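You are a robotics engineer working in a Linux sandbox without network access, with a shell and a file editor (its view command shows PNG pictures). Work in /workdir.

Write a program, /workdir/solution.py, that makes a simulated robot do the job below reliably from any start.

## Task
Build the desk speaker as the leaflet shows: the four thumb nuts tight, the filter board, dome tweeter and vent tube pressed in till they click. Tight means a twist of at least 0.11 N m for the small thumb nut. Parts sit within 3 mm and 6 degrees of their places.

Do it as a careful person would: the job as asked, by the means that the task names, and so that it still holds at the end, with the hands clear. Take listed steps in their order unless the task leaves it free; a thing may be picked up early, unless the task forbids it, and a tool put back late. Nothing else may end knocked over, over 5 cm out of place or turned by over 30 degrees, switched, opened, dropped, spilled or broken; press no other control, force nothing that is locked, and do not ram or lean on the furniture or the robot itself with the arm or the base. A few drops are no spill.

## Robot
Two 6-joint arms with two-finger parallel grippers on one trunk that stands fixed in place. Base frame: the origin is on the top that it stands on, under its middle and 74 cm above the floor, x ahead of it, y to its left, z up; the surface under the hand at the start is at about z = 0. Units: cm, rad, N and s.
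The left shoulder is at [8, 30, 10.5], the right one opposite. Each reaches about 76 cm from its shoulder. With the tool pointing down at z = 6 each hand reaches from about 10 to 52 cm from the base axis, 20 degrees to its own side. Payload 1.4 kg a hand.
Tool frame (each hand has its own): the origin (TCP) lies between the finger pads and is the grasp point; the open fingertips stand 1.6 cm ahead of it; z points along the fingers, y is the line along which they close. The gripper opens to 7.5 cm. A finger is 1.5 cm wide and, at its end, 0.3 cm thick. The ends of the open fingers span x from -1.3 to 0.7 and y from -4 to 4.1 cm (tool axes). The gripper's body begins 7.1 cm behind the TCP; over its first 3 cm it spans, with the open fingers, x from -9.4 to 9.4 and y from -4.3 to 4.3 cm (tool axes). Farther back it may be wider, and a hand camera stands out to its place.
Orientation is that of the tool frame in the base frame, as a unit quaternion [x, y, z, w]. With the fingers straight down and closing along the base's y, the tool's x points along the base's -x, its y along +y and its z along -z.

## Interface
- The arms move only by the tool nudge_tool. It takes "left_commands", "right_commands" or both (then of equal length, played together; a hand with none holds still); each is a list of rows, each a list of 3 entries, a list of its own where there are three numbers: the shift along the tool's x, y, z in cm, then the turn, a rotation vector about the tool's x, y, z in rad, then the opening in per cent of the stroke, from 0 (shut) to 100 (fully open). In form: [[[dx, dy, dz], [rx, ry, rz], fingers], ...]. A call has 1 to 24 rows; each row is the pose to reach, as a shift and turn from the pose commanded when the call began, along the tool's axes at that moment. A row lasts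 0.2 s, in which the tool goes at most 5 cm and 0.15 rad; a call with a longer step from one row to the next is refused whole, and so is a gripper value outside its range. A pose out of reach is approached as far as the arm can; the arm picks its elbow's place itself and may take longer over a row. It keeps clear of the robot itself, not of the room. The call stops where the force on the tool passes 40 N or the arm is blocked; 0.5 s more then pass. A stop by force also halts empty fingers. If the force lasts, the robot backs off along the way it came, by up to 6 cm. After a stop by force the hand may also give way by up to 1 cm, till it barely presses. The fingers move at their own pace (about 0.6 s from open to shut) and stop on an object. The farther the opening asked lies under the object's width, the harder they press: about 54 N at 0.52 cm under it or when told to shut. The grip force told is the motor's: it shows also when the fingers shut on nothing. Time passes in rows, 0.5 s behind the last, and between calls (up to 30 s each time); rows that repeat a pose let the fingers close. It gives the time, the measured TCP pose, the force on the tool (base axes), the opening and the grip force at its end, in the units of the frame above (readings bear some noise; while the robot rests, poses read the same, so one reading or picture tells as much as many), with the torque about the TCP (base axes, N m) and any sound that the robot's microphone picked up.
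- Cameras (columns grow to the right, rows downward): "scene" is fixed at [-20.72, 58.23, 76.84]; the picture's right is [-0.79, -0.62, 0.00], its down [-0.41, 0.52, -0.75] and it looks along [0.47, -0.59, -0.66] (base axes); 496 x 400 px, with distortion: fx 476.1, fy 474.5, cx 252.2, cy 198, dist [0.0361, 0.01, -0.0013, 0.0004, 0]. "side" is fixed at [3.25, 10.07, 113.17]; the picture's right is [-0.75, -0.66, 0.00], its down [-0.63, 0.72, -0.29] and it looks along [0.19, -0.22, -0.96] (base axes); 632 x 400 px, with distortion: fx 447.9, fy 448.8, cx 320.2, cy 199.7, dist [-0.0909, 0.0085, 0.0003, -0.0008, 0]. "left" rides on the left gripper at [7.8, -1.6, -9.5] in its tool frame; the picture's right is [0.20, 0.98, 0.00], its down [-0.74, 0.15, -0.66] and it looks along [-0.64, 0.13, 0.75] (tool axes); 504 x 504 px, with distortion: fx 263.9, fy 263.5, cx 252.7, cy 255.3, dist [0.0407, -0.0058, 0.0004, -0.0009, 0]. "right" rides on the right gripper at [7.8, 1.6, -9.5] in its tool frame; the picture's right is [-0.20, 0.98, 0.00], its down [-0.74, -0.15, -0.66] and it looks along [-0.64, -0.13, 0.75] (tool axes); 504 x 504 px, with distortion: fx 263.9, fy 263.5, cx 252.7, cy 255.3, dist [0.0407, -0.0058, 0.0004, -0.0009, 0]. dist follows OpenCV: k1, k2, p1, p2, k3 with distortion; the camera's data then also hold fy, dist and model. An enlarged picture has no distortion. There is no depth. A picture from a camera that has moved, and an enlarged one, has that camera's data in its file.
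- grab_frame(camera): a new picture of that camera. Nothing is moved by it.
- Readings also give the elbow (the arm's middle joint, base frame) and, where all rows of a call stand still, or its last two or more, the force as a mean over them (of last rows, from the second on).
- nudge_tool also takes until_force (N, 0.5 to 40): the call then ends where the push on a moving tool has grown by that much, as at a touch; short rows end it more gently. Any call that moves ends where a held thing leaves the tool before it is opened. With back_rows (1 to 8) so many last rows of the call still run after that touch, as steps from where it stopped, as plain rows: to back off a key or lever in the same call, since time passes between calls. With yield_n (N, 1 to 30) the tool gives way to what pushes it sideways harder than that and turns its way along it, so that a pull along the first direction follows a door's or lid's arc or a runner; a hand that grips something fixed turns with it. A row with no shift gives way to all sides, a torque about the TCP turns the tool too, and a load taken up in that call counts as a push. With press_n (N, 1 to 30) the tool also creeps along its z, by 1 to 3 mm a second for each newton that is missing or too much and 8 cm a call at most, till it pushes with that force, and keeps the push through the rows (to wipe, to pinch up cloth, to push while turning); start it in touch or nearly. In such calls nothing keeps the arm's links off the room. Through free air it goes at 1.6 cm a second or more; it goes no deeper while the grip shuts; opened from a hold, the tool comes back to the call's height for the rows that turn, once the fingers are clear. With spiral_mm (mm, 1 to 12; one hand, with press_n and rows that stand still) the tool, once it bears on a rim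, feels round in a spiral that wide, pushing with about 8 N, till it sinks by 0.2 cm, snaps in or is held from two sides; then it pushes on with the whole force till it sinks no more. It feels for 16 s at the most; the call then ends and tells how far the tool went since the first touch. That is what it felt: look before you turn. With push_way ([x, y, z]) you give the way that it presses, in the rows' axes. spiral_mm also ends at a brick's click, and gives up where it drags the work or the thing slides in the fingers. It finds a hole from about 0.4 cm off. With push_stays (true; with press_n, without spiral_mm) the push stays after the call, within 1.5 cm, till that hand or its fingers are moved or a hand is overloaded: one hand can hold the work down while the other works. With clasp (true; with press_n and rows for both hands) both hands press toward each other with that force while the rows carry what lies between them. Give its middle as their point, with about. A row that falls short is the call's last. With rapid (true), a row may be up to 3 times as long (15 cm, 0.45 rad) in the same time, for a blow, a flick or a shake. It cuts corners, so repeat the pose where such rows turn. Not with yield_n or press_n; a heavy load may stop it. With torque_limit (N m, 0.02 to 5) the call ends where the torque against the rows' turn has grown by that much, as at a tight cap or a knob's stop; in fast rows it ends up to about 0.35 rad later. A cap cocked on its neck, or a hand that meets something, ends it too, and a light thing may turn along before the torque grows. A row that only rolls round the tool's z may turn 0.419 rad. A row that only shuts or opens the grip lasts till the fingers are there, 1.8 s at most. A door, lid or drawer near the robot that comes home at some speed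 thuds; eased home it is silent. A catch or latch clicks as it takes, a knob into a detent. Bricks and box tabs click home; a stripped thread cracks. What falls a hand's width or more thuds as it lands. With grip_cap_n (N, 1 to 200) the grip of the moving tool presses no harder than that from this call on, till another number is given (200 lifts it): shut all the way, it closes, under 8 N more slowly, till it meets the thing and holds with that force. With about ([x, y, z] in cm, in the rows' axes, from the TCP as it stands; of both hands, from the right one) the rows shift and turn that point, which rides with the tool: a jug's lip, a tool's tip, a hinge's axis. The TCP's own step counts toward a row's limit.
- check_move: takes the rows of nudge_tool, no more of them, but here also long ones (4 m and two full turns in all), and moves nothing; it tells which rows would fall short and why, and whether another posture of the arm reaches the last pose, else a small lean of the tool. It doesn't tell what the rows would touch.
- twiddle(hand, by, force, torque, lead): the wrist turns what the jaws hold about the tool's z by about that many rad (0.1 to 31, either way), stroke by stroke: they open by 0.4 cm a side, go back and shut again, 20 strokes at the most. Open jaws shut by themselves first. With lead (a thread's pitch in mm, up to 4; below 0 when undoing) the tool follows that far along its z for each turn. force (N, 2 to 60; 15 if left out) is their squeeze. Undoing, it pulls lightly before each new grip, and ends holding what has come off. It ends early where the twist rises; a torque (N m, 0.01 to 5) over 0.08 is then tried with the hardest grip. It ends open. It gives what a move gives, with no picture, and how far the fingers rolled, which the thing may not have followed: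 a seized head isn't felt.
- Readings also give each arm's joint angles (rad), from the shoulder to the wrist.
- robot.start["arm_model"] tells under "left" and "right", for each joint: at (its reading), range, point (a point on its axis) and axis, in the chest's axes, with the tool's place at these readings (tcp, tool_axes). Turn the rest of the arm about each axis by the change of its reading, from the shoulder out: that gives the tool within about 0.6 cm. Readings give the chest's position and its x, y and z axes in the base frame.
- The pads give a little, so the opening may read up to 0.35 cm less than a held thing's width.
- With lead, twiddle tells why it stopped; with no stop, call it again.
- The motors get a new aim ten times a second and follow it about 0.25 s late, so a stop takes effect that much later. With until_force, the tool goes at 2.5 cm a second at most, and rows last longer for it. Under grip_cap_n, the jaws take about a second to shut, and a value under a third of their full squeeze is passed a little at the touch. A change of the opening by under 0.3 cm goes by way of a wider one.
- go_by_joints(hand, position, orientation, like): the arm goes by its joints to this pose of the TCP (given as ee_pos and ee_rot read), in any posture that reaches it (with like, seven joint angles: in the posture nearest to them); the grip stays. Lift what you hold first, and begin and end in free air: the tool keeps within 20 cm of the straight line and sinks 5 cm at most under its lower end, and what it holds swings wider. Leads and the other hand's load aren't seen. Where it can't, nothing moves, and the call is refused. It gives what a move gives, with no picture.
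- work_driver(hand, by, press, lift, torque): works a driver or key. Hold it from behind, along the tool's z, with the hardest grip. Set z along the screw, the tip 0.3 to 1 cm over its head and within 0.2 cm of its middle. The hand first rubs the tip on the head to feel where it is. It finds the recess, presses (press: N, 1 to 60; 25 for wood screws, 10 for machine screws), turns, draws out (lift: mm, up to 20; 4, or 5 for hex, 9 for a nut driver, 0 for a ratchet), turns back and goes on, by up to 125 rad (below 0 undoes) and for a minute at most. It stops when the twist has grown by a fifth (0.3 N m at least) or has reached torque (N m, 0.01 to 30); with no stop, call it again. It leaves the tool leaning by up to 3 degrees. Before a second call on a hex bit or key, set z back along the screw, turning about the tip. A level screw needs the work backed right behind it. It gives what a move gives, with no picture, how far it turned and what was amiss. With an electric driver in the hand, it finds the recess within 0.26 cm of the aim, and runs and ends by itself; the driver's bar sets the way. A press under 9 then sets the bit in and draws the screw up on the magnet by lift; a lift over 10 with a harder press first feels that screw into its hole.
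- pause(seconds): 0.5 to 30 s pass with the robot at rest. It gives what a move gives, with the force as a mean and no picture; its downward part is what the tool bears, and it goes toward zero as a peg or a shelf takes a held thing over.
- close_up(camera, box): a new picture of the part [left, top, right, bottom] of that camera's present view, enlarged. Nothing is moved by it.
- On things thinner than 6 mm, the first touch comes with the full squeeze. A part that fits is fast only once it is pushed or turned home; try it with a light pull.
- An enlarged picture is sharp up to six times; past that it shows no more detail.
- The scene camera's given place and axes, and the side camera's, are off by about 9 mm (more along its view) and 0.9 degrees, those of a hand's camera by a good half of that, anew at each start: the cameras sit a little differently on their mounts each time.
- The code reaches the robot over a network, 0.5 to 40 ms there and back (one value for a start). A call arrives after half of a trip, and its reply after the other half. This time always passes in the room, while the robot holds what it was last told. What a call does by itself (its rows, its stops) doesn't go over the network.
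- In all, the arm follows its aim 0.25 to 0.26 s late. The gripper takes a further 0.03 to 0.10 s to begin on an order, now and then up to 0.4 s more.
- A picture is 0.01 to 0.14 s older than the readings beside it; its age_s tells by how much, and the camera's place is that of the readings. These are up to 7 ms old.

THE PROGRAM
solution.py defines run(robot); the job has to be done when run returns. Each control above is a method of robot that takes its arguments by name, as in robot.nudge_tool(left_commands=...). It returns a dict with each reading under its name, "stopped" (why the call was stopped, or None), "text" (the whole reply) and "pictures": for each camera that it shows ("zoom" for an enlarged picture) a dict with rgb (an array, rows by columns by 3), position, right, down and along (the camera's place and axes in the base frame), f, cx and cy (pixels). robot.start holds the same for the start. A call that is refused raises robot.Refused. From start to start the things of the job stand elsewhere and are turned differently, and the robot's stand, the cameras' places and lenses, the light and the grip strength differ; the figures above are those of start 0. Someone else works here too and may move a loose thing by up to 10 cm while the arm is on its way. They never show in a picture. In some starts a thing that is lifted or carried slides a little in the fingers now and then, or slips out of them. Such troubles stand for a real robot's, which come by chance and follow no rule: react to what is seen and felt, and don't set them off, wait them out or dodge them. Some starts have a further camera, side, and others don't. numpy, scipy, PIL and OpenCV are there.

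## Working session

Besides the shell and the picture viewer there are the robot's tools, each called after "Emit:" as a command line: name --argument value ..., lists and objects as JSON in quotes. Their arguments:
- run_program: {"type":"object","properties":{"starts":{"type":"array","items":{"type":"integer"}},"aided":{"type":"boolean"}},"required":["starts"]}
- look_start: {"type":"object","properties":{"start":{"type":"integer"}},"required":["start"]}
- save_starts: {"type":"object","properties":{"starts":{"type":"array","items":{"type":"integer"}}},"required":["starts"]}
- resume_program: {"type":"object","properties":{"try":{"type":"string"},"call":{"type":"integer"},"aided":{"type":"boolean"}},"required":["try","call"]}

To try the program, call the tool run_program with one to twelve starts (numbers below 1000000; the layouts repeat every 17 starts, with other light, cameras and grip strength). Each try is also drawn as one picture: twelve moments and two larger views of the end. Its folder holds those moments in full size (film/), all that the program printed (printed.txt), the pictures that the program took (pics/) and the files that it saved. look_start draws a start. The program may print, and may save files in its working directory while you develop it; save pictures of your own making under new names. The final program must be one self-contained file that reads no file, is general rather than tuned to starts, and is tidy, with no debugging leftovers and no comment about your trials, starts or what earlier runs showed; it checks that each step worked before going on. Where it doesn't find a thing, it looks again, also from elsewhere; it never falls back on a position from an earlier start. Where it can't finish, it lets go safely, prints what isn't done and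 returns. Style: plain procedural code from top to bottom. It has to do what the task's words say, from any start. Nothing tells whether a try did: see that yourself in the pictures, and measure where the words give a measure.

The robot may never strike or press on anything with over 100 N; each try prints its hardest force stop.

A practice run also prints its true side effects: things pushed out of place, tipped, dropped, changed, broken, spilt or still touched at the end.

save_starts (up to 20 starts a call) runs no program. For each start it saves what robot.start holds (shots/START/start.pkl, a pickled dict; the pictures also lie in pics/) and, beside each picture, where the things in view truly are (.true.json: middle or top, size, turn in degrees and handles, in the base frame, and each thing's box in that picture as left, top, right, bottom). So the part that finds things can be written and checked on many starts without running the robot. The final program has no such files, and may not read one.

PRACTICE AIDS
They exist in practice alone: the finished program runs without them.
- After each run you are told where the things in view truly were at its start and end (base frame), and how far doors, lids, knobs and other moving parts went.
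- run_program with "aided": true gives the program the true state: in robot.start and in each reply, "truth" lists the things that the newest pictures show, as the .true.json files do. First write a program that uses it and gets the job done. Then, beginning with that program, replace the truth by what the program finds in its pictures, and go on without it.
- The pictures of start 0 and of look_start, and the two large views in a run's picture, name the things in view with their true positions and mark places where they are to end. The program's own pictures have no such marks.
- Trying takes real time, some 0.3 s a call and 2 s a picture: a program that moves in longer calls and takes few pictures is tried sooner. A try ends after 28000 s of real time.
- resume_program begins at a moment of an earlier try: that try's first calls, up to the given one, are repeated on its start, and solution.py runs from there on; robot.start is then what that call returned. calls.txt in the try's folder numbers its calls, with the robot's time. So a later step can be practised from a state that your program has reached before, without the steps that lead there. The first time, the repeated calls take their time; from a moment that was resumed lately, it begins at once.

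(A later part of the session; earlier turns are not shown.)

Emit:
run_program --starts '[221,222,223,224,225,227,228,230,232,233,234,236]'

```text
start 221: the program ran to its end; ended at 1028 s after 565 calls; force stops 0; side effects: none; picture: runs/022_start221/film.png
truly, at the start (base frame, cm): desk speaker cabinet middle [18.9, -12.8, 3.6], turned 95.0 degrees; damping ring middle [54.1, -47.3, 1.1], turned 64.0 degrees; window brace middle [35.0, -25.5, 3.6], turned -90.0 degrees; walnut dowel middle [52.7, -24.6, 1.5], turned 3.0 degrees; walnut dowel middle [43.4, -36.2, 1.5], turned 70.0 degrees; walnut dowel middle [23.9, -30.2, 1.5], turned -117.0 degrees; walnut dowel middle [26.3, -33.6, 1.5], turned -37.0 degrees; front baffle middle [28.8, 31.6, 1.9], turned -177.0 degrees; bass driver middle [25.0, 7.4, 3.5], turned -175.0 degrees; filter board middle [46.1, -18.4, 1.3], turned -16.0 degrees; small thumb nut middle [29.8, -4.4, 0.7], turned 56.0 degrees; small thumb nut middle [50.8, -34.2, 0.7], turned -95.0 degrees; small thumb nut middle [19.3, -39.5, 0.7], turned -120.0 degrees; small thumb nut middle [47.5, -44.2, 0.7], turned -127.0 degrees; dome tweeter middle [46.0, -0.6, 1.4], turned 160.0 degrees; bass vent tube middle [47.3, -8.6, 2.3], turned 12.0 degrees
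truly, at the end (base frame, cm): desk speaker cabinet middle [18.9, -12.8, 3.6], turned 95.0 degrees; window brace middle [18.7, -11.0, 4.2], turned -85.0 degrees; walnut dowel middle [23.7, -2.0, 6.9], turned 62.0 degrees; walnut dowel middle [12.2, -3.1, 6.9], turned 174.0 degrees; front baffle middle [18.9, -12.7, 8.5], turned 95.0 degrees; bass driver middle [19.3, -17.3, 7.9], turned -175.0 degrees; filter board middle [18.3, -6.6, 2.5], turned 95.0 degrees; small thumb nut middle [22.9, -20.3, 9.5], turned -10.0 degrees; small thumb nut middle [22.3, -13.7, 9.5], turned -97.0 degrees; small thumb nut middle [16.3, -20.9, 9.5], turned -86.0 degrees; small thumb nut middle [15.7, -14.3, 9.5], turned -90.0 degrees; dome tweeter middle [15.7, -6.8, 8.0], turned 180.0 degrees; bass vent tube middle [21.7, -6.3, 7.1], turned 47.0 degrees
The speaker is built.

start 222: the program ran to its end; ended at 1167 s after 610 calls; force stops 0; side effects: none; picture: runs/022_start222/film.png
truly, at the start (base frame, cm): desk speaker cabinet middle [31.5, 17.9, 3.6], turned -176.0 degrees; damping ring middle [50.7, -2.0, 1.1], turned 151.0 degrees; window brace middle [35.0, 4.5, 3.6], turned -90.0 degrees; walnut dowel middle [14.5, 4.8, 1.5], turned -63.0 degrees; walnut dowel middle [50.3, 27.7, 1.5], turned -163.0 degrees; front baffle middle [54.9, 60.0, 2.5], turned -141.0 degrees; bass driver middle [20.0, 41.7, 3.5], turned -153.0 degrees; filter board middle [50.0, 17.4, 1.3], turned 75.0 degrees; small thumb nut middle [61.6, -10.8, 0.7], turned 106.0 degrees; small thumb nut middle [38.3, -7.6, 0.7], turned -127.0 degrees; small thumb nut middle [35.5, -17.2, 0.7], turned -33.0 degrees; small thumb nut middle [45.5, -15.8, 0.7], turned -123.0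 degrees; dome tweeter middle [26.2, 61.0, 1.4], turned 86.0 degrees; bass vent tube middle [37.5, 33.1, 2.3], turned -134.0 degrees; leaflet middle [66.4, 24.0, 13.3], turned -90.0 degrees
truly, at the end (base frame, cm): desk speaker cabinet middle [31.5, 17.9, 3.6], turned -176.0 degrees; walnut dowel middle [21.6, 11.4, 6.9], turned -98.0 degrees; walnut dowel middle [20.9, 23.0, 6.9], turned -7.0 degrees; front baffle middle [31.6, 17.9, 8.5], turned -176.0 degrees; bass driver middle [36.2, 18.2, 7.9], turned -176.0 degrees; filter board middle [25.4, 17.5, 2.5], turned -176.0 degrees; small thumb nut middle [33.1, 14.7, 9.5], turned 100.0 degrees; small thumb nut middle [39.3, 21.7, 9.5], turned -132.0 degrees; small thumb nut middle [32.7, 21.3, 9.5], turned -57.0 degrees; small thumb nut middle [39.7, 15.1, 9.5], turned -168.0 degrees; dome tweeter middle [25.6, 14.8, 8.0], turned -15.0 degrees; bass vent tube middle [25.2, 20.9, 7.1], turned -160.0 degrees
The speaker is built.

start 223: the program ran to its end; ended at 1378 s after 791 calls; force stops 0; side effects: none; picture: runs/022_start223/film.png
truly, at the start (base frame, cm): desk speaker cabinet middle [48.5, 15.0, 3.6], turned -72.0 degrees; damping ring middle [14.2, -22.1, 1.1], turned -116.0 degrees; window brace middle [29.5, 0.0, 3.6], turned -180.0 degrees; front baffle middle [65.6, -12.6, 2.0], turned -178.0 degrees; bass driver middle [75.5, 7.5, 3.5], turned 177.0 degrees; filter board middle [1.8, -14.6, 1.3], turned 146.0 degrees; small thumb nut middle [14.2, 3.2, 0.7], turned 126.0 degrees; small thumb nut middle [34.2, -15.0, 0.7], turned -163.0 degrees; small thumb nut middle [24.3, 10.9, 0.7], turned 104.0 degrees; small thumb nut middle [43.8, -16.7, 0.7], turned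 66.0 degrees; dome tweeter middle [81.4, -26.4, 1.4], turned -70.0 degrees; bass vent tube middle [49.4, -2.6, 2.3], turned -136.0 degrees
truly, at the end (base frame, cm): desk speaker cabinet middle [30.4, 27.1, 3.6], turned 30.0 degrees; walnut dowel middle [36.4, 37.4, 6.9], turned -4.0 degrees; walnut dowel middle [18.6, 27.0, 6.9], turned -161.0 degrees; walnut dowel middle [24.4, 17.0, 6.9], turned 86.0 degrees; front baffle middle [30.4, 27.2, 8.5], turned 30.0 degrees; bass driver middle [26.3, 24.9, 7.9], turned 120.0 degrees; small thumb nut middle [21.9, 26.1, 9.5], turned 123.0 degrees; small thumb nut middle [30.9, 23.6, 9.5], turned 172.0 degrees; small thumb nut middle [25.2, 20.3, 9.5], turned 76.0 degrees; small thumb nut middle [27.6, 29.4, 9.5], turned 39.0 degrees; dome tweeter middle [34.4, 32.6, 8.0], turned 82.0 degrees; bass vent tube middle [37.4, 27.3, 7.1], turned -91.0 degrees
The speaker is built.

start 224: the program ran to its end; ended at 1084 s after 748 calls; force stops 0; side effects: none; picture: runs/022_start224/film.png
truly, at the start (base frame, cm): desk speaker cabinet middle [16.0, -3.7, 3.6], turned 78.0 degrees; damping ring middle [44.5, -46.1, 1.1], turned -172.0 degrees; window brace middle [30.0, -20.5, 3.6], turned -90.0 degrees; walnut dowel middle [44.0, -12.2, 1.5], turned 20.0 degrees; walnut dowel middle [37.3, -12.9, 1.5], turned -56.0 degrees; walnut dowel middle [41.2, -14.1, 1.5], turned 101.0 degrees; front baffle middle [43.0, 28.7, 2.5], turned -90.0 degrees; bass driver middle [17.2, 18.8, 3.5], turned -108.0 degrees; filter board middle [45.7, -27.9, 1.3], turned -76.0 degrees; small thumb nut middle [44.1, -40.5, 0.7], turned 162.0 degrees; small thumb nut middle [31.1, -37.1, 0.7], turned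 29.0 degrees; small thumb nut middle [25.1, -43.8, 0.7], turned 62.0 degrees; small thumb nut middle [31.2, -7.8, 0.7], turned -4.0 degrees; dome tweeter middle [24.0, 34.3, 1.4], turned 14.0 degrees; bass vent tube middle [45.9, -3.6, 2.3], turned 136.0 degrees; leaflet middle [61.5, -0.1, 13.3], turned -90.0 degrees
truly, at the end (base frame, cm): desk speaker cabinet middle [16.0, -3.7, 3.6], turned 77.0 degrees; walnut dowel middle [12.6, 7.7, 6.9], turned 89.0 degrees; walnut dowel middle [19.4, -15.0, 6.9], turned -47.0 degrees; walnut dowel middle [23.9, 5.1, 6.9], turned 133.0 degrees; front baffle middle [16.0, -3.6, 8.5], turned 77.0 degrees; bass driver middle [15.1, -8.1, 7.9], turned 167.0 degrees; filter board middle [17.3, 2.4, 2.5], turned 77.0 degrees; small thumb nut middle [12.5, -4.2, 9.5], turned -153.0 degrees; small thumb nut middle [11.1, -10.6, 9.5], turned 65.0 degrees; small thumb nut middle [19.0, -5.6, 9.5], turned 111.0 degrees; small thumb nut middle [17.5, -12.1, 9.5], turned -50.0 degrees; dome tweeter middle [14.8, 3.0, 8.0], turned -89.0 degrees; bass vent tube middle [20.7, 1.7, 7.1], turned -177.0 degrees
The speaker is built.

start 225: the program ran to its end; ended at 1031 s after 535 calls; force stops 0; side effects: none; picture: runs/022_start225/film.png
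truly, at the start (base frame, cm): desk speaker cabinet middle [33.7, 24.2, 3.6], turned -92.0 degrees; damping ring middle [53.9, -15.7, 1.1], turned -1.0 degrees; window brace middle [35.0, 4.5, 3.6], turned -90.0 degrees; walnut dowel middle [38.6, -16.7, 1.5], turned 134.0 degrees; walnut dowel middle [41.2, -9.9, 1.5], turned 11.0 degrees; walnut dowel middle [43.4, 32.5, 1.5], turned -178.0 degrees; front baffle middle [53.5, 59.7, 2.5], turned -131.0 degrees; bass driver middle [25.5, 46.7, 3.5], turned -85.0 degrees; filter board middle [19.3, 18.5, 1.3], turned 82.0 degrees; small thumb nut middle [27.5, -22.0, 0.7], turned 65.0 degrees; small thumb nut middle [20.7, 11.1, 0.7], turned 172.0 degrees; small thumb nut middle [23.6, 2.2, 0.7], turned 79.0 degrees; small thumb nut middle [46.9, 8.1, 0.7], turned -89.0 degrees; dome tweeter middle [13.6, 46.7, 1.4], turned 12.0 degrees; bass vent tube middle [26.3, 8.7, 2.3], turned -95.0 degrees; leaflet middle [62.9, 18.8, 13.3], turned -96.0 degrees
truly, at the end (base frame, cm): desk speaker cabinet middle [33.7, 24.2, 3.6], turned -92.0 degrees; walnut dowel middle [39.1, 13.7, 6.9], turned 166.0 degrees; walnut dowel middle [39.9, 34.3, 6.9], turned 54.0 degrees; front baffle middle [33.7, 24.2, 8.5], turned -92.0 degrees; bass driver middle [33.9, 28.8, 7.9], turned -92.0 degrees; filter board middle [33.4, 18.0, 2.5], turned -92.0 degrees; small thumb nut middle [37.0, 25.4, 9.5], turned 68.0 degrees; small thumb nut middle [30.7, 32.3, 9.5], turned -135.0 degrees; small thumb nut middle [30.4, 25.6, 9.5], turned 93.0 degrees; small thumb nut middle [37.3, 32.0, 9.5], turned -47.0 degrees; dome tweeter middle [36.1, 17.9, 8.0], turned -80.0 degrees; bass vent tube middle [30.0, 18.2, 7.1], turned -81.0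 degrees
The speaker is built.

start 227: the program ran to its end; ended at 1046 s after 543 calls; force stops 0; side effects: none; picture: runs/022_start227/film.png
truly, at the start (base frame, cm): desk speaker cabinet middle [21.6, 0.5, 3.6], turned 66.0 degrees; damping ring middle [58.5, -35.9, 1.1], turned 119.0 degrees; window brace middle [35.0, -15.5, 3.6], turned -90.0 degrees; walnut dowel middle [50.9, -6.4, 1.5], turned -76.0 degrees; walnut dowel middle [48.1, -19.7, 1.5], turned -73.0 degrees; walnut dowel middle [14.8, -15.9, 1.5], turned -156.0 degrees; walnut dowel middle [49.7, -26.9, 1.5], turned 113.0 degrees; front baffle middle [50.6, 42.6, 2.5], turned 158.0 degrees; bass driver middle [42.8, 21.4, 3.5], turned -9.0 degrees; filter board middle [49.1, 0.2, 1.3], turned -94.0 degrees; small thumb nut middle [30.1, -29.5, 0.7], turned -115.0 degrees; small thumb nut middle [35.9, -7.1, 0.7], turned -12.0 degrees; small thumb nut middle [53.2, -24.7, 0.7], turned 177.0 degrees; dome tweeter middle [31.6, 22.7, 1.4], turned -77.0 degrees; bass vent tube middle [53.7, -17.2, 2.3], turned 95.0 degrees; leaflet middle [67.3, 3.2, 13.3], turned -90.0 degrees
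truly, at the end (base frame, cm): desk speaker cabinet middle [21.6, 0.5, 3.6], turned 66.0 degrees; window brace middle [22.4, 2.1, 4.2], turned -114.0 degrees; walnut dowel middle [20.6, 12.3, 6.9], turned 167.0 degrees; front baffle middle [21.6, 0.5, 8.5], turned 66.0 degrees; bass driver middle [19.8, -3.8, 7.9], turned -24.0 degrees; small thumb nut middle [18.1, 0.7, 9.5], turned 82.0 degrees; small thumb nut middle [15.3, -5.3, 9.5], turned -102.0 degrees; small thumb nut middle [21.4, -8.1, 9.5], turned -40.0 degrees; small thumb nut middle [24.1, -2.0, 9.5], turned 178.0 degrees; dome tweeter middle [21.7, 7.3, 8.0], turned -117.0 degrees; bass vent tube middle [27.3, 4.7, 7.1], turned 144.0 degrees
The speaker is built.

start 228: the program ran to its end; ended at 1084 s after 608 calls; force stops 0; side effects: none; picture: runs/022_start228/film.png
truly, at the start (base frame, cm): desk speaker cabinet middle [22.9, -4.9, 3.6], turned -8.0 degrees; damping ring middle [51.9, -47.6, 1.1], turned 33.0 degrees; window brace middle [35.0, -25.5, 3.6], turned -90.0 degrees; walnut dowel middle [20.8, -22.2, 1.5], turned 123.0 degrees; walnut dowel middle [26.3, -20.0, 1.5], turned -28.0 degrees; walnut dowel middle [36.9, -45.1, 1.5], turned 72.0 degrees; walnut dowel middle [41.4, -19.4, 1.5], turned -148.0 degrees; front baffle middle [48.0, 23.7, 2.5], turned -90.0 degrees; bass driver middle [30.1, 14.3, 3.5], turned -101.0 degrees; filter board middle [60.6, -42.1, 1.3], turned -109.0 degrees; small thumb nut middle [39.4, -39.7, 0.7], turned 153.0 degrees; small thumb nut middle [53.3, -18.6, 0.7], turned 27.0 degrees; small thumb nut middle [33.0, -40.9, 0.7], turned 87.0 degrees; small thumb nut middle [41.0, -11.3, 0.7], turned 49.0 degrees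; dome tweeter middle [30.0, 30.1, 1.4], turned -73.0 degrees; bass vent tube middle [48.4, -35.5, 2.3], turned 17.0 degrees
truly, at the end (base frame, cm): desk speaker cabinet middle [22.9, -4.9, 3.6], turned -8.0 degrees; walnut dowel middle [13.6, 2.4, 6.9], turned 25.0 degrees; walnut dowel middle [33.9, -0.7, 6.9], turned 137.0 degrees; walnut dowel middle [32.2, -12.2, 6.9], turned -155.0 degrees; front baffle middle [22.9, -4.9, 8.5], turned -9.0 degrees; bass driver middle [18.4, -4.2, 7.9], turned -99.0 degrees; small thumb nut middle [22.2, -1.4, 9.5], turned -175.0 degrees; small thumb nut middle [15.6, -0.4, 9.5], turned 28.0 degrees; small thumb nut middle [21.1, -8.0, 9.5], turned 110.0 degrees; small thumb nut middle [14.6, -7.0, 9.5], turned 31.0 degrees; dome tweeter middle [29.5, -3.2, 8.0], turned -126.0 degrees; bass vent tube middle [28.5, -9.2, 7.1], turned 143.0 degrees
The speaker is built.

start 230: the program ran to its end; ended at 286 s after 97 calls; force stops 0; side effects: none; picture: runs/022_start230/film.png
truly, at the start (base frame, cm): desk speaker cabinet middle [19.0, 20.4, 3.6], turned -128.0 degrees; damping ring middle [2.4, -16.1, 1.1], turned -146.0 degrees; window brace middle [17.3, -3.9, 3.6], turned -135.0 degrees; walnut dowel middle [15.2, -14.9, 1.5], turned -114.0 degrees; walnut dowel middle [6.5, -3.4, 1.5], turned 27.0 degrees; walnut dowel middle [29.1, -5.7, 1.5], turned -28.0 degrees; walnut dowel middle [26.6, 13.2, 1.5], turned -25.0 degrees; front baffle middle [67.1, 22.8, 2.5], turned -34.0 degrees; bass driver middle [34.9, 34.9, 3.5], turned 32.0 degrees; filter board middle [34.2, 11.1, 1.3], turned -48.0 degrees; small thumb nut middle [35.3, -7.3, 0.7], turned 30.0 degrees; small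 thumb nut middle [19.5, -21.7, 0.7], turned -50.0 degrees; small thumb nut middle [28.0, -15.3, 0.7], turned -78.0 degrees; small thumb nut middle [18.0, -26.0, 0.7], turned -176.0 degrees; dome tweeter middle [58.7, 39.8, 1.4], turned 147.0 degrees; bass vent tube middle [42.5, -0.1, 2.3], turned -144.0 degrees
truly, at the end (base frame, cm): desk speaker cabinet middle [19.0, 20.4, 3.6], turned -128.0 degrees; damping ring middle [2.4, -16.1, 1.1], turned -146.0 degrees; window brace middle [17.3, -3.9, 3.6], turned -135.0 degrees; walnut dowel middle [15.2, -14.9, 1.5], turned -114.0 degrees; walnut dowel middle [6.5, -3.4, 1.5], turned 27.0 degrees; walnut dowel middle [29.1, -5.7, 1.5], turned -28.0 degrees; walnut dowel middle [26.6, 13.2, 1.5], turned -25.0 degrees; front baffle middle [67.1, 22.8, 2.5], turned -34.0 degrees; bass driver middle [34.9, 34.9, 3.5], turned 32.0 degrees; filter board middle [34.2, 11.1, 1.3], turned -48.0 degrees; small thumb nut middle [35.3, -7.3, 0.7], turned 30.0 degrees; small thumb nut middle [19.5, -21.7, 0.7], turned -50.0 degrees; small thumb nut middle [28.0, -15.3, 0.7], turned -78.0 degrees; small thumb nut middle [18.0, -26.0, 0.7], turned -176.0 degrees; dome tweeter middle [58.7, 39.8, 1.4], turned 147.0 degrees; bass vent tube middle [42.5, -0.1, 2.3], turned -144.0 degrees
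Not done: board, ring, brace, dowel, dowel, dowel, dowel, baffle, driver, nut, nut, nut, nut, tube, tweeter.

start 232: the program ran to its end; ended at 1035 s after 541 calls; force stops 0; side effects: none; picture: runs/022_start232/film.png
truly, at the start (base frame, cm): desk speaker cabinet middle [31.7, 22.6, 3.6], turned -87.0 degrees; damping ring middle [52.7, -4.8, 1.1], turned -20.0 degrees; window brace middle [35.0, 4.5, 3.6], turned -90.0 degrees; walnut dowel middle [15.7, 18.8, 1.5], turned -90.0 degrees; walnut dowel middle [50.3, 15.3, 1.5], turned 93.0 degrees; walnut dowel middle [48.6, 30.1, 1.5], turned -108.0 degrees; walnut dowel middle [41.5, 25.1, 1.5], turned -101.0 degrees; front baffle middle [48.0, 53.7, 2.5], turned -90.0 degrees; bass driver middle [23.9, 45.1, 3.5], turned -18.0 degrees; filter board middle [55.0, -17.0, 1.3], turned -119.0 degrees; small thumb nut middle [50.5, 19.2, 0.7], turned -37.0 degrees; small thumb nut middle [16.4, 15.7, 0.7], turned 171.0 degrees; small thumb nut middle [44.2, 16.9, 0.7], turned 157.0 degrees; small thumb nut middle [29.5, -14.7, 0.7], turned -80.0 degrees; dome tweeter middle [28.4, 62.1, 1.4], turned 117.0 degrees; bass vent tube middle [43.5, 32.4, 2.3], turned -22.0 degrees
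truly, at the end (base frame, cm): desk speaker cabinet middle [31.7, 22.6, 3.6], turned -87.0 degrees; walnut dowel middle [26.4, 12.0, 6.9], turned 57.0 degrees; walnut dowel middle [38.0, 12.6, 6.9], turned -143.0 degrees; walnut dowel middle [37.0, 33.2, 6.9], turned -121.0 degrees; front baffle middle [31.7, 22.6, 8.5], turned -87.0 degrees; bass driver middle [31.5, 27.2, 7.9], turned -87.0 degrees; filter board middle [32.0, 16.4, 2.5], turned -87.0 degrees; small thumb nut middle [28.4, 23.7, 9.5], turned -32.0 degrees; small thumb nut middle [28.1, 30.4, 9.5], turned -138.0 degrees; small thumb nut middle [34.7, 30.6, 9.5], turned 158.0 degrees; small thumb nut middle [35.0, 24.0, 9.5], turned -78.0 degrees; dome tweeter middle [34.7, 16.5, 8.0], turned 29.0 degrees; bass vent tube middle [28.6, 16.2, 7.1], turned -65.0 degrees
The speaker is built.

start 233: the program ran to its end; ended at 1169 s after 625 calls; force stops 0; side effects: none; picture: runs/022_start233/film.png
truly, at the start (base frame, cm): desk speaker cabinet middle [28.6, 19.6, 3.6], turned -100.0 degrees; damping ring middle [50.0, 0.0, 1.1], turned -129.0 degrees; window brace middle [35.0, 4.5, 3.6], turned -90.0 degrees; walnut dowel middle [59.7, 1.5, 1.5], turned 141.0 degrees; walnut dowel middle [15.3, 8.6, 1.5], turned 60.0 degrees; walnut dowel middle [45.7, 16.3, 1.5], turned -113.0 degrees; walnut dowel middle [52.6, 28.7, 1.5], turned 24.0 degrees; front baffle middle [49.4, 61.6, 2.5], turned -104.0 degrees; bass driver middle [15.4, 42.6, 3.5], turned 87.0 degrees; filter board middle [49.7, -20.5, 1.3], turned 133.0 degrees; small thumb nut middle [50.9, 6.8, 0.7], turned -156.0 degrees; small thumb nut middle [53.1, -6.4, 0.7], turned 82.0 degrees; small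 thumb nut middle [23.3, -2.5, 0.7], turned 54.0 degrees; small thumb nut middle [27.3, -13.7, 0.7], turned -134.0 degrees; dome tweeter middle [21.0, 63.8, 1.4], turned 118.0 degrees; bass vent tube middle [43.2, 24.0, 2.3], turned 113.0 degrees
truly, at the end (base frame, cm): desk speaker cabinet middle [28.6, 19.6, 3.6], turned -100.0 degrees; walnut dowel middle [32.5, 8.5, 6.9], turned -156.0 degrees; walnut dowel middle [24.7, 30.8, 6.9], turned 114.0 degrees; walnut dowel middle [36.1, 28.7, 6.9], turned -89.0 degrees; walnut dowel middle [21.1, 10.5, 6.9], turned -21.0 degrees; front baffle middle [28.6, 19.6, 8.5], turned -100.0 degrees; bass driver middle [29.4, 24.2, 7.9], turned -11.0 degrees; filter board middle [27.5, 13.5, 2.5], turned -100.0 degrees; small thumb nut middle [33.3, 26.8, 9.5], turned 174.0 degrees; small thumb nut middle [32.1, 20.3, 9.5], turned 18.0 degrees; small thumb nut middle [26.8, 28.0, 9.5], turned 59.0 degrees; small thumb nut middle [25.6, 21.5, 9.5], turned -137.0 degrees; dome tweeter middle [30.1, 13.0, 8.0], turned 17.0 degrees; bass vent tube middle [24.1, 14.1, 7.1], turned 87.0 degrees
The speaker is built.

start 234: the program ran to its end; ended at 1453 s after 748 calls; force stops 0; side effects: none; picture: runs/022_start234/film.png
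truly, at the start (base frame, cm): desk speaker cabinet middle [47.0, -12.4, 3.6], turned 1.0 degrees; damping ring middle [6.5, -10.2, 1.1], turned 40.0 degrees; window brace middle [24.5, -5.0, 3.6], turned -180.0 degrees; walnut dowel middle [48.6, 2.6, 1.5], turned 142.0 degrees; walnut dowel middle [26.7, 13.7, 1.5], turned -84.0 degrees; walnut dowel middle [-5.7, -4.6, 1.5], turned 29.0 degrees; walnut dowel middle [35.1, -23.6, 1.5], turned 78.0 degrees; front baffle middle [73.7, -18.0, 2.5], turned -180.0 degrees; bass driver middle [55.7, 15.4, 3.5], turned -154.0 degrees; filter board middle [26.9, -20.1, 1.3], turned 177.0 degrees; small thumb nut middle [-1.2, -25.6, 0.7], turned -175.0 degrees; small thumb nut middle [30.5, 3.1, 0.7], turned -65.0 degrees; small thumb nut middle [31.1, -7.5, 0.7], turned 156.0 degrees; small thumb nut middle [10.8, 8.8, 0.7], turned 86.0 degrees; dome tweeter middle [70.4, -5.6, 1.4], turned 103.0 degrees; bass vent tube middle [20.3, -19.1, 2.3], turned -163.0 degrees
truly, at the end (base frame, cm): desk speaker cabinet middle [33.1, 24.3, 3.6], turned 1.0 degrees; walnut dowel middle [43.4, 30.2, 6.9], turned 79.0 degrees; walnut dowel middle [43.5, 18.6, 6.9], turned -167.0 degrees; front baffle middle [33.2, 24.3, 8.5], turned 0.0 degrees; bass driver middle [28.6, 24.3, 7.9], turned -180.0 degrees; small thumb nut middle [31.9, 27.6, 9.5], turned -88.0 degrees; small thumb nut middle [25.3, 20.9, 9.5], turned -98.0 degrees; small thumb nut middle [32.0, 21.0, 9.5], turned 158.0 degrees; small thumb nut middle [25.3, 27.6, 9.5], turned 112.0 degrees; dome tweeter middle [39.4, 27.1, 8.0], turned 133.0 degrees; bass vent tube middle [39.4, 21.0, 7.1], turned -102.0 degrees; leaflet middle [44.0, -36.4, 13.3], turned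 -180.0 degrees
The speaker is built.

start 236: the program ran to its end; ended at 1098 s after 636 calls; force stops 0; side effects: none; picture: runs/022_start236/film.png
truly, at the start (base frame, cm): desk speaker cabinet middle [29.0, 26.9, 3.6], turned 6.0 degrees; damping ring middle [50.2, -2.3, 1.1], turned 127.0 degrees; window brace middle [35.0, 4.5, 3.6], turned -90.0 degrees; walnut dowel middle [33.1, -20.4, 1.5], turned 111.0 degrees; walnut dowel middle [40.8, 15.9, 1.5], turned -133.0 degrees; walnut dowel middle [41.8, -21.8, 1.5], turned -97.0 degrees; front baffle middle [54.1, 59.6, 2.4], turned -167.0 degrees; bass driver middle [27.6, 47.3, 3.5], turned 74.0 degrees; filter board middle [47.0, 12.5, 1.3], turned 88.0 degrees; small thumb nut middle [44.7, -18.7, 0.7], turned 92.0 degrees; small thumb nut middle [23.1, -1.4, 0.7], turned -122.0 degrees; small thumb nut middle [52.3, -9.1, 0.7], turned -103.0 degrees; small thumb nut middle [33.2, -11.3, 0.7], turned 142.0 degrees; dome tweeter middle [22.9, 64.2, 1.4], turned 23.0 degrees; bass vent tube middle [46.8, 30.0, 2.3], turned 110.0 degrees; leaflet middle [64.4, 25.3, 13.3], turned -88.0 degrees
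truly, at the end (base frame, cm): desk speaker cabinet middle [29.0, 26.9, 3.6], turned 6.0 degrees; walnut dowel middle [39.8, 22.2, 6.9], turned 153.0 degrees; walnut dowel middle [38.6, 33.8, 6.9], turned -28.0 degrees; front baffle middle [29.0, 27.0, 8.5], turned 6.0 degrees; bass driver middle [24.4, 26.5, 7.9], turned 6.0 degrees; filter board middle [35.1, 27.6, 2.5], turned 6.0 degrees; small thumb nut middle [27.4, 30.1, 9.5], turned 123.0 degrees; small thumb nut middle [21.5, 22.8, 9.5], turned -131.0 degrees; small thumb nut middle [28.1, 23.5, 9.5], turned -112.0 degrees; small thumb nut middle [20.8, 29.4, 9.5], turned -176.0 degrees; dome tweeter middle [34.9, 30.3, 8.0], turned -31.0 degrees; bass vent tube middle [35.5, 24.2, 7.1], turned 101.0 degrees
The speaker is built.
```

```bash
cd /workdir; cp solution.py /tmp/final_022_ok.py; ls runs/022_start230 runs/022_start230/pics | tr '\n' ' ' | cut -c1-1500; echo; cut -c1-150 runs/022_start230/calls.txt | head -100; grep -n "PLAN\|MAKEWAY\|no route\|blocked\|guard\|CHECKPOINT step [01] " runs/021_start162/log.txt | head -14 | cut -c1-200
```

```text
runs/022_start230: calls.txt film film.png pics printed.txt solution.py  runs/022_start230/pics: 000_left.json 000_left.png 000_right.json 000_right.png 000_scene.json 000_scene.png 000_side.json 000_side.png 002_scene.json 002_scene.png 003_side.json 003_side.png 005_left.json 005_left.png 006_right.json 006_right.png 011_zoom.json 011_zoom.png 013_zoom.json 013_zoom.png 018_zoom.json 018_zoom.png 021_zoom.json 021_zoom.png 025_left.json 025_left.png 028_left.json 028_left.png 031_left.json 031_left.png 035_right.json 035_right.png 038_right.json 038_right.png 040_right.json 040_right.png 043_scene.json 043_scene.png 044_side.json 044_side.png 045_zoom.json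 045_zoom.png 046_zoom.json 046_zoom.png 048_zoom.json 048_zoom.png 049_zoom.json 049_zoom.png 050_zoom.json 050_zoom.png 051_zoom.json 051_zoom.png 052_zoom.json 052_zoom.png 057_left.json 057_left.png 058_zoom.json 058_zoom.png 060_zoom.json 060_zoom.png 064_left.json 064_left.png 065_zoom.json 065_zoom.png 069_left.json 069_left.png 070_zoom.json 070_zoom.png 072_scene.json 072_scene.png 073_side.json 073_side.png 074_zoom.json 074_zoom.png 075_zoom.json 075_zoom.png 076_zoom.json 076_zoom.png 078_zoom.json 078_zoom.png 079_zoom.json 079_zoom.png 082_left.json 082_left.png 085_right.json 085_right.png 089_left.json 089_left.png 092_right.json 092_right.png 093_zoom.json 093_zoom.png 095_zoom.json 095_zoom.png 096_zoom.json 096_zoom.png 097_zoom.json 097_zoom.png 098_zoom.json 098_zoom.png 099_zoom.json 099_zoom.png 101_

1 1.0 s pause
2 1.1 s grab_frame
3 7.2 s grab_frame
4 9.0 s grab_frame
5 9.5 s grab_frame
6 11.4 s nudge_tool
7 13.7 s nudge_tool
8 14.6 s nudge_tool
9 14.6 s close_up
10 17.3 s nudge_tool
11 17.3 s close_up
12 20.1 s nudge_tool
13 22.5 s nudge_tool
14 23.4 s nudge_tool
15 23.4 s close_up
16 25.9 s nudge_tool
17 25.9 s close_up
18 28.5 s nudge_tool
19 31.2 s nudge_tool
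20 31.2 s grab_frame
21 36.6 s nudge_tool
22 36.7 s grab_frame
23 42.1 s nudge_tool
24 42.1 s grab_frame
25 48.0 s nudge_tool
26 50.0 s nudge_tool
27 50.0 s grab_frame
28 55.4 s nudge_tool
29 55.4 s grab_frame
30 60.0 s nudge_tool
31 60.0 s grab_frame
32 64.5 s nudge_tool
33 64.5 s grab_frame
34 65.9 s grab_frame
35 68.0 s close_up
36 69.5 s close_up
37 71.1 s close_up
38 72.3 s close_up
39 73.4 s close_up
40 74.5 s close_up
41 76.2 s close_up
42 81.2 s nudge_tool
43 85.3 s nudge_tool
44 85.3 s grab_frame
45 87.0 s close_up
46 88.4 s close_up
47 97.0 s nudge_tool
48 100.2 s nudge_tool
49 100.2 s grab_frame
50 101.8 s close_up
51 108.2 s nudge_tool
52 113.0 s nudge_tool
53 113.0 s grab_frame
54 114.3 s close_up
55 114.5 s grab_frame
56 115.7 s grab_frame
57 118.0 s close_up
58 119.6 s close_up
59 121.3 s close_up
60 122.4 s close_up
61 123.7 s close_up
62 157.8 s nudge_tool
63 157.8 s grab_frame
64 162.3 s nudge_tool
65 164.8 s nudge_tool
66 164.9 s grab_frame
67 196.2 s nudge_tool
68 199.1 s nudge_tool
69 199.1 s grab_frame
70 203.3 s nudge_tool
71 205.5 s nudge_tool
72 205.5 s grab_frame
73 235.5 s close_up
74 236.7 s close_up
75 238.1 s close_up
76 239.3 s close_up
77 240.2 s close_up
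78 241.6 s close_up
79 246.0 s nudge_tool
80 246.0 s grab_frame
81 248.0 s close_up
82 251.6 s nudge_tool
83 251.6 s grab_frame
84 257.2 s nudge_tool
85 260.0 s nudge_tool
86 260.0 s grab_frame
87 261.6 s close_up
88 266.2 s nudge_tool
89 269.8 s nudge_tool
90 269.8 s grab_frame
91 271.4 s close_up
92 275.0 s nudge_tool
93 275.0 s grab_frame
94 282.0 s nudge_tool
95 282.0 s grab_frame
96 283.7 s close_up
97 285.6 s nudge_tool
55:[12] goal blocked [ 0.85 -3.86]
56:[12] goal blocked [ 0.15 -3.86]
57:[12] travel right [0.   0.15 1.59 1.35 1.57 0.  ] no route
263:[35] CHECKPOINT step 0 call 35 cpu 28 wall 156
276:[37] PLAN board ('left', 0, 0, 0, False, 0.7) 
277:[37] MAKEWAY right
299:[52] PLAN board ('left', 0, 16, 0, True, 1.23) 
349:[85] CHECKPOINT step 1 call 85 cpu 35 wall 310
359:[88] guard left [  3.14 -16.39   2.42] [-0.27 -0.46 -0.85]  0.8 cm and 0.0 rad; no clear posture reaches the last pose from here; it does with the tool turned by [-0.105, -0.192, 0.14] rad about t
360:[89] guard left [  3.24 -16.47   2.42] [-0.37 -0.37 -0.85]  would fall short: row 1 (row 1: the arm would meet the robot's body; short by 1.2 cm and 0.017 rad; no clear posture reaches the last po
361:[90] guard left [  3.29 -16.42   2.39] [-0.42 -0.42 -0.81]  would fall short: row 1 (row 1: the arm would meet the robot's body; short by 1.1 cm and 0.017 rad; no clear posture reaches the last po
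362:[91] guard right [  2.89 -16.82   2.3 ] [-0. -0. -1.] every row is in reach
363:[92] guard right [  2.89 -16.82   2.3 ] [-0. -0. -1.] every row is in reach
364:[93] guard right [  2.89 -16.82   2.3 ] [-0. -0. -1.] every row is in reach
```

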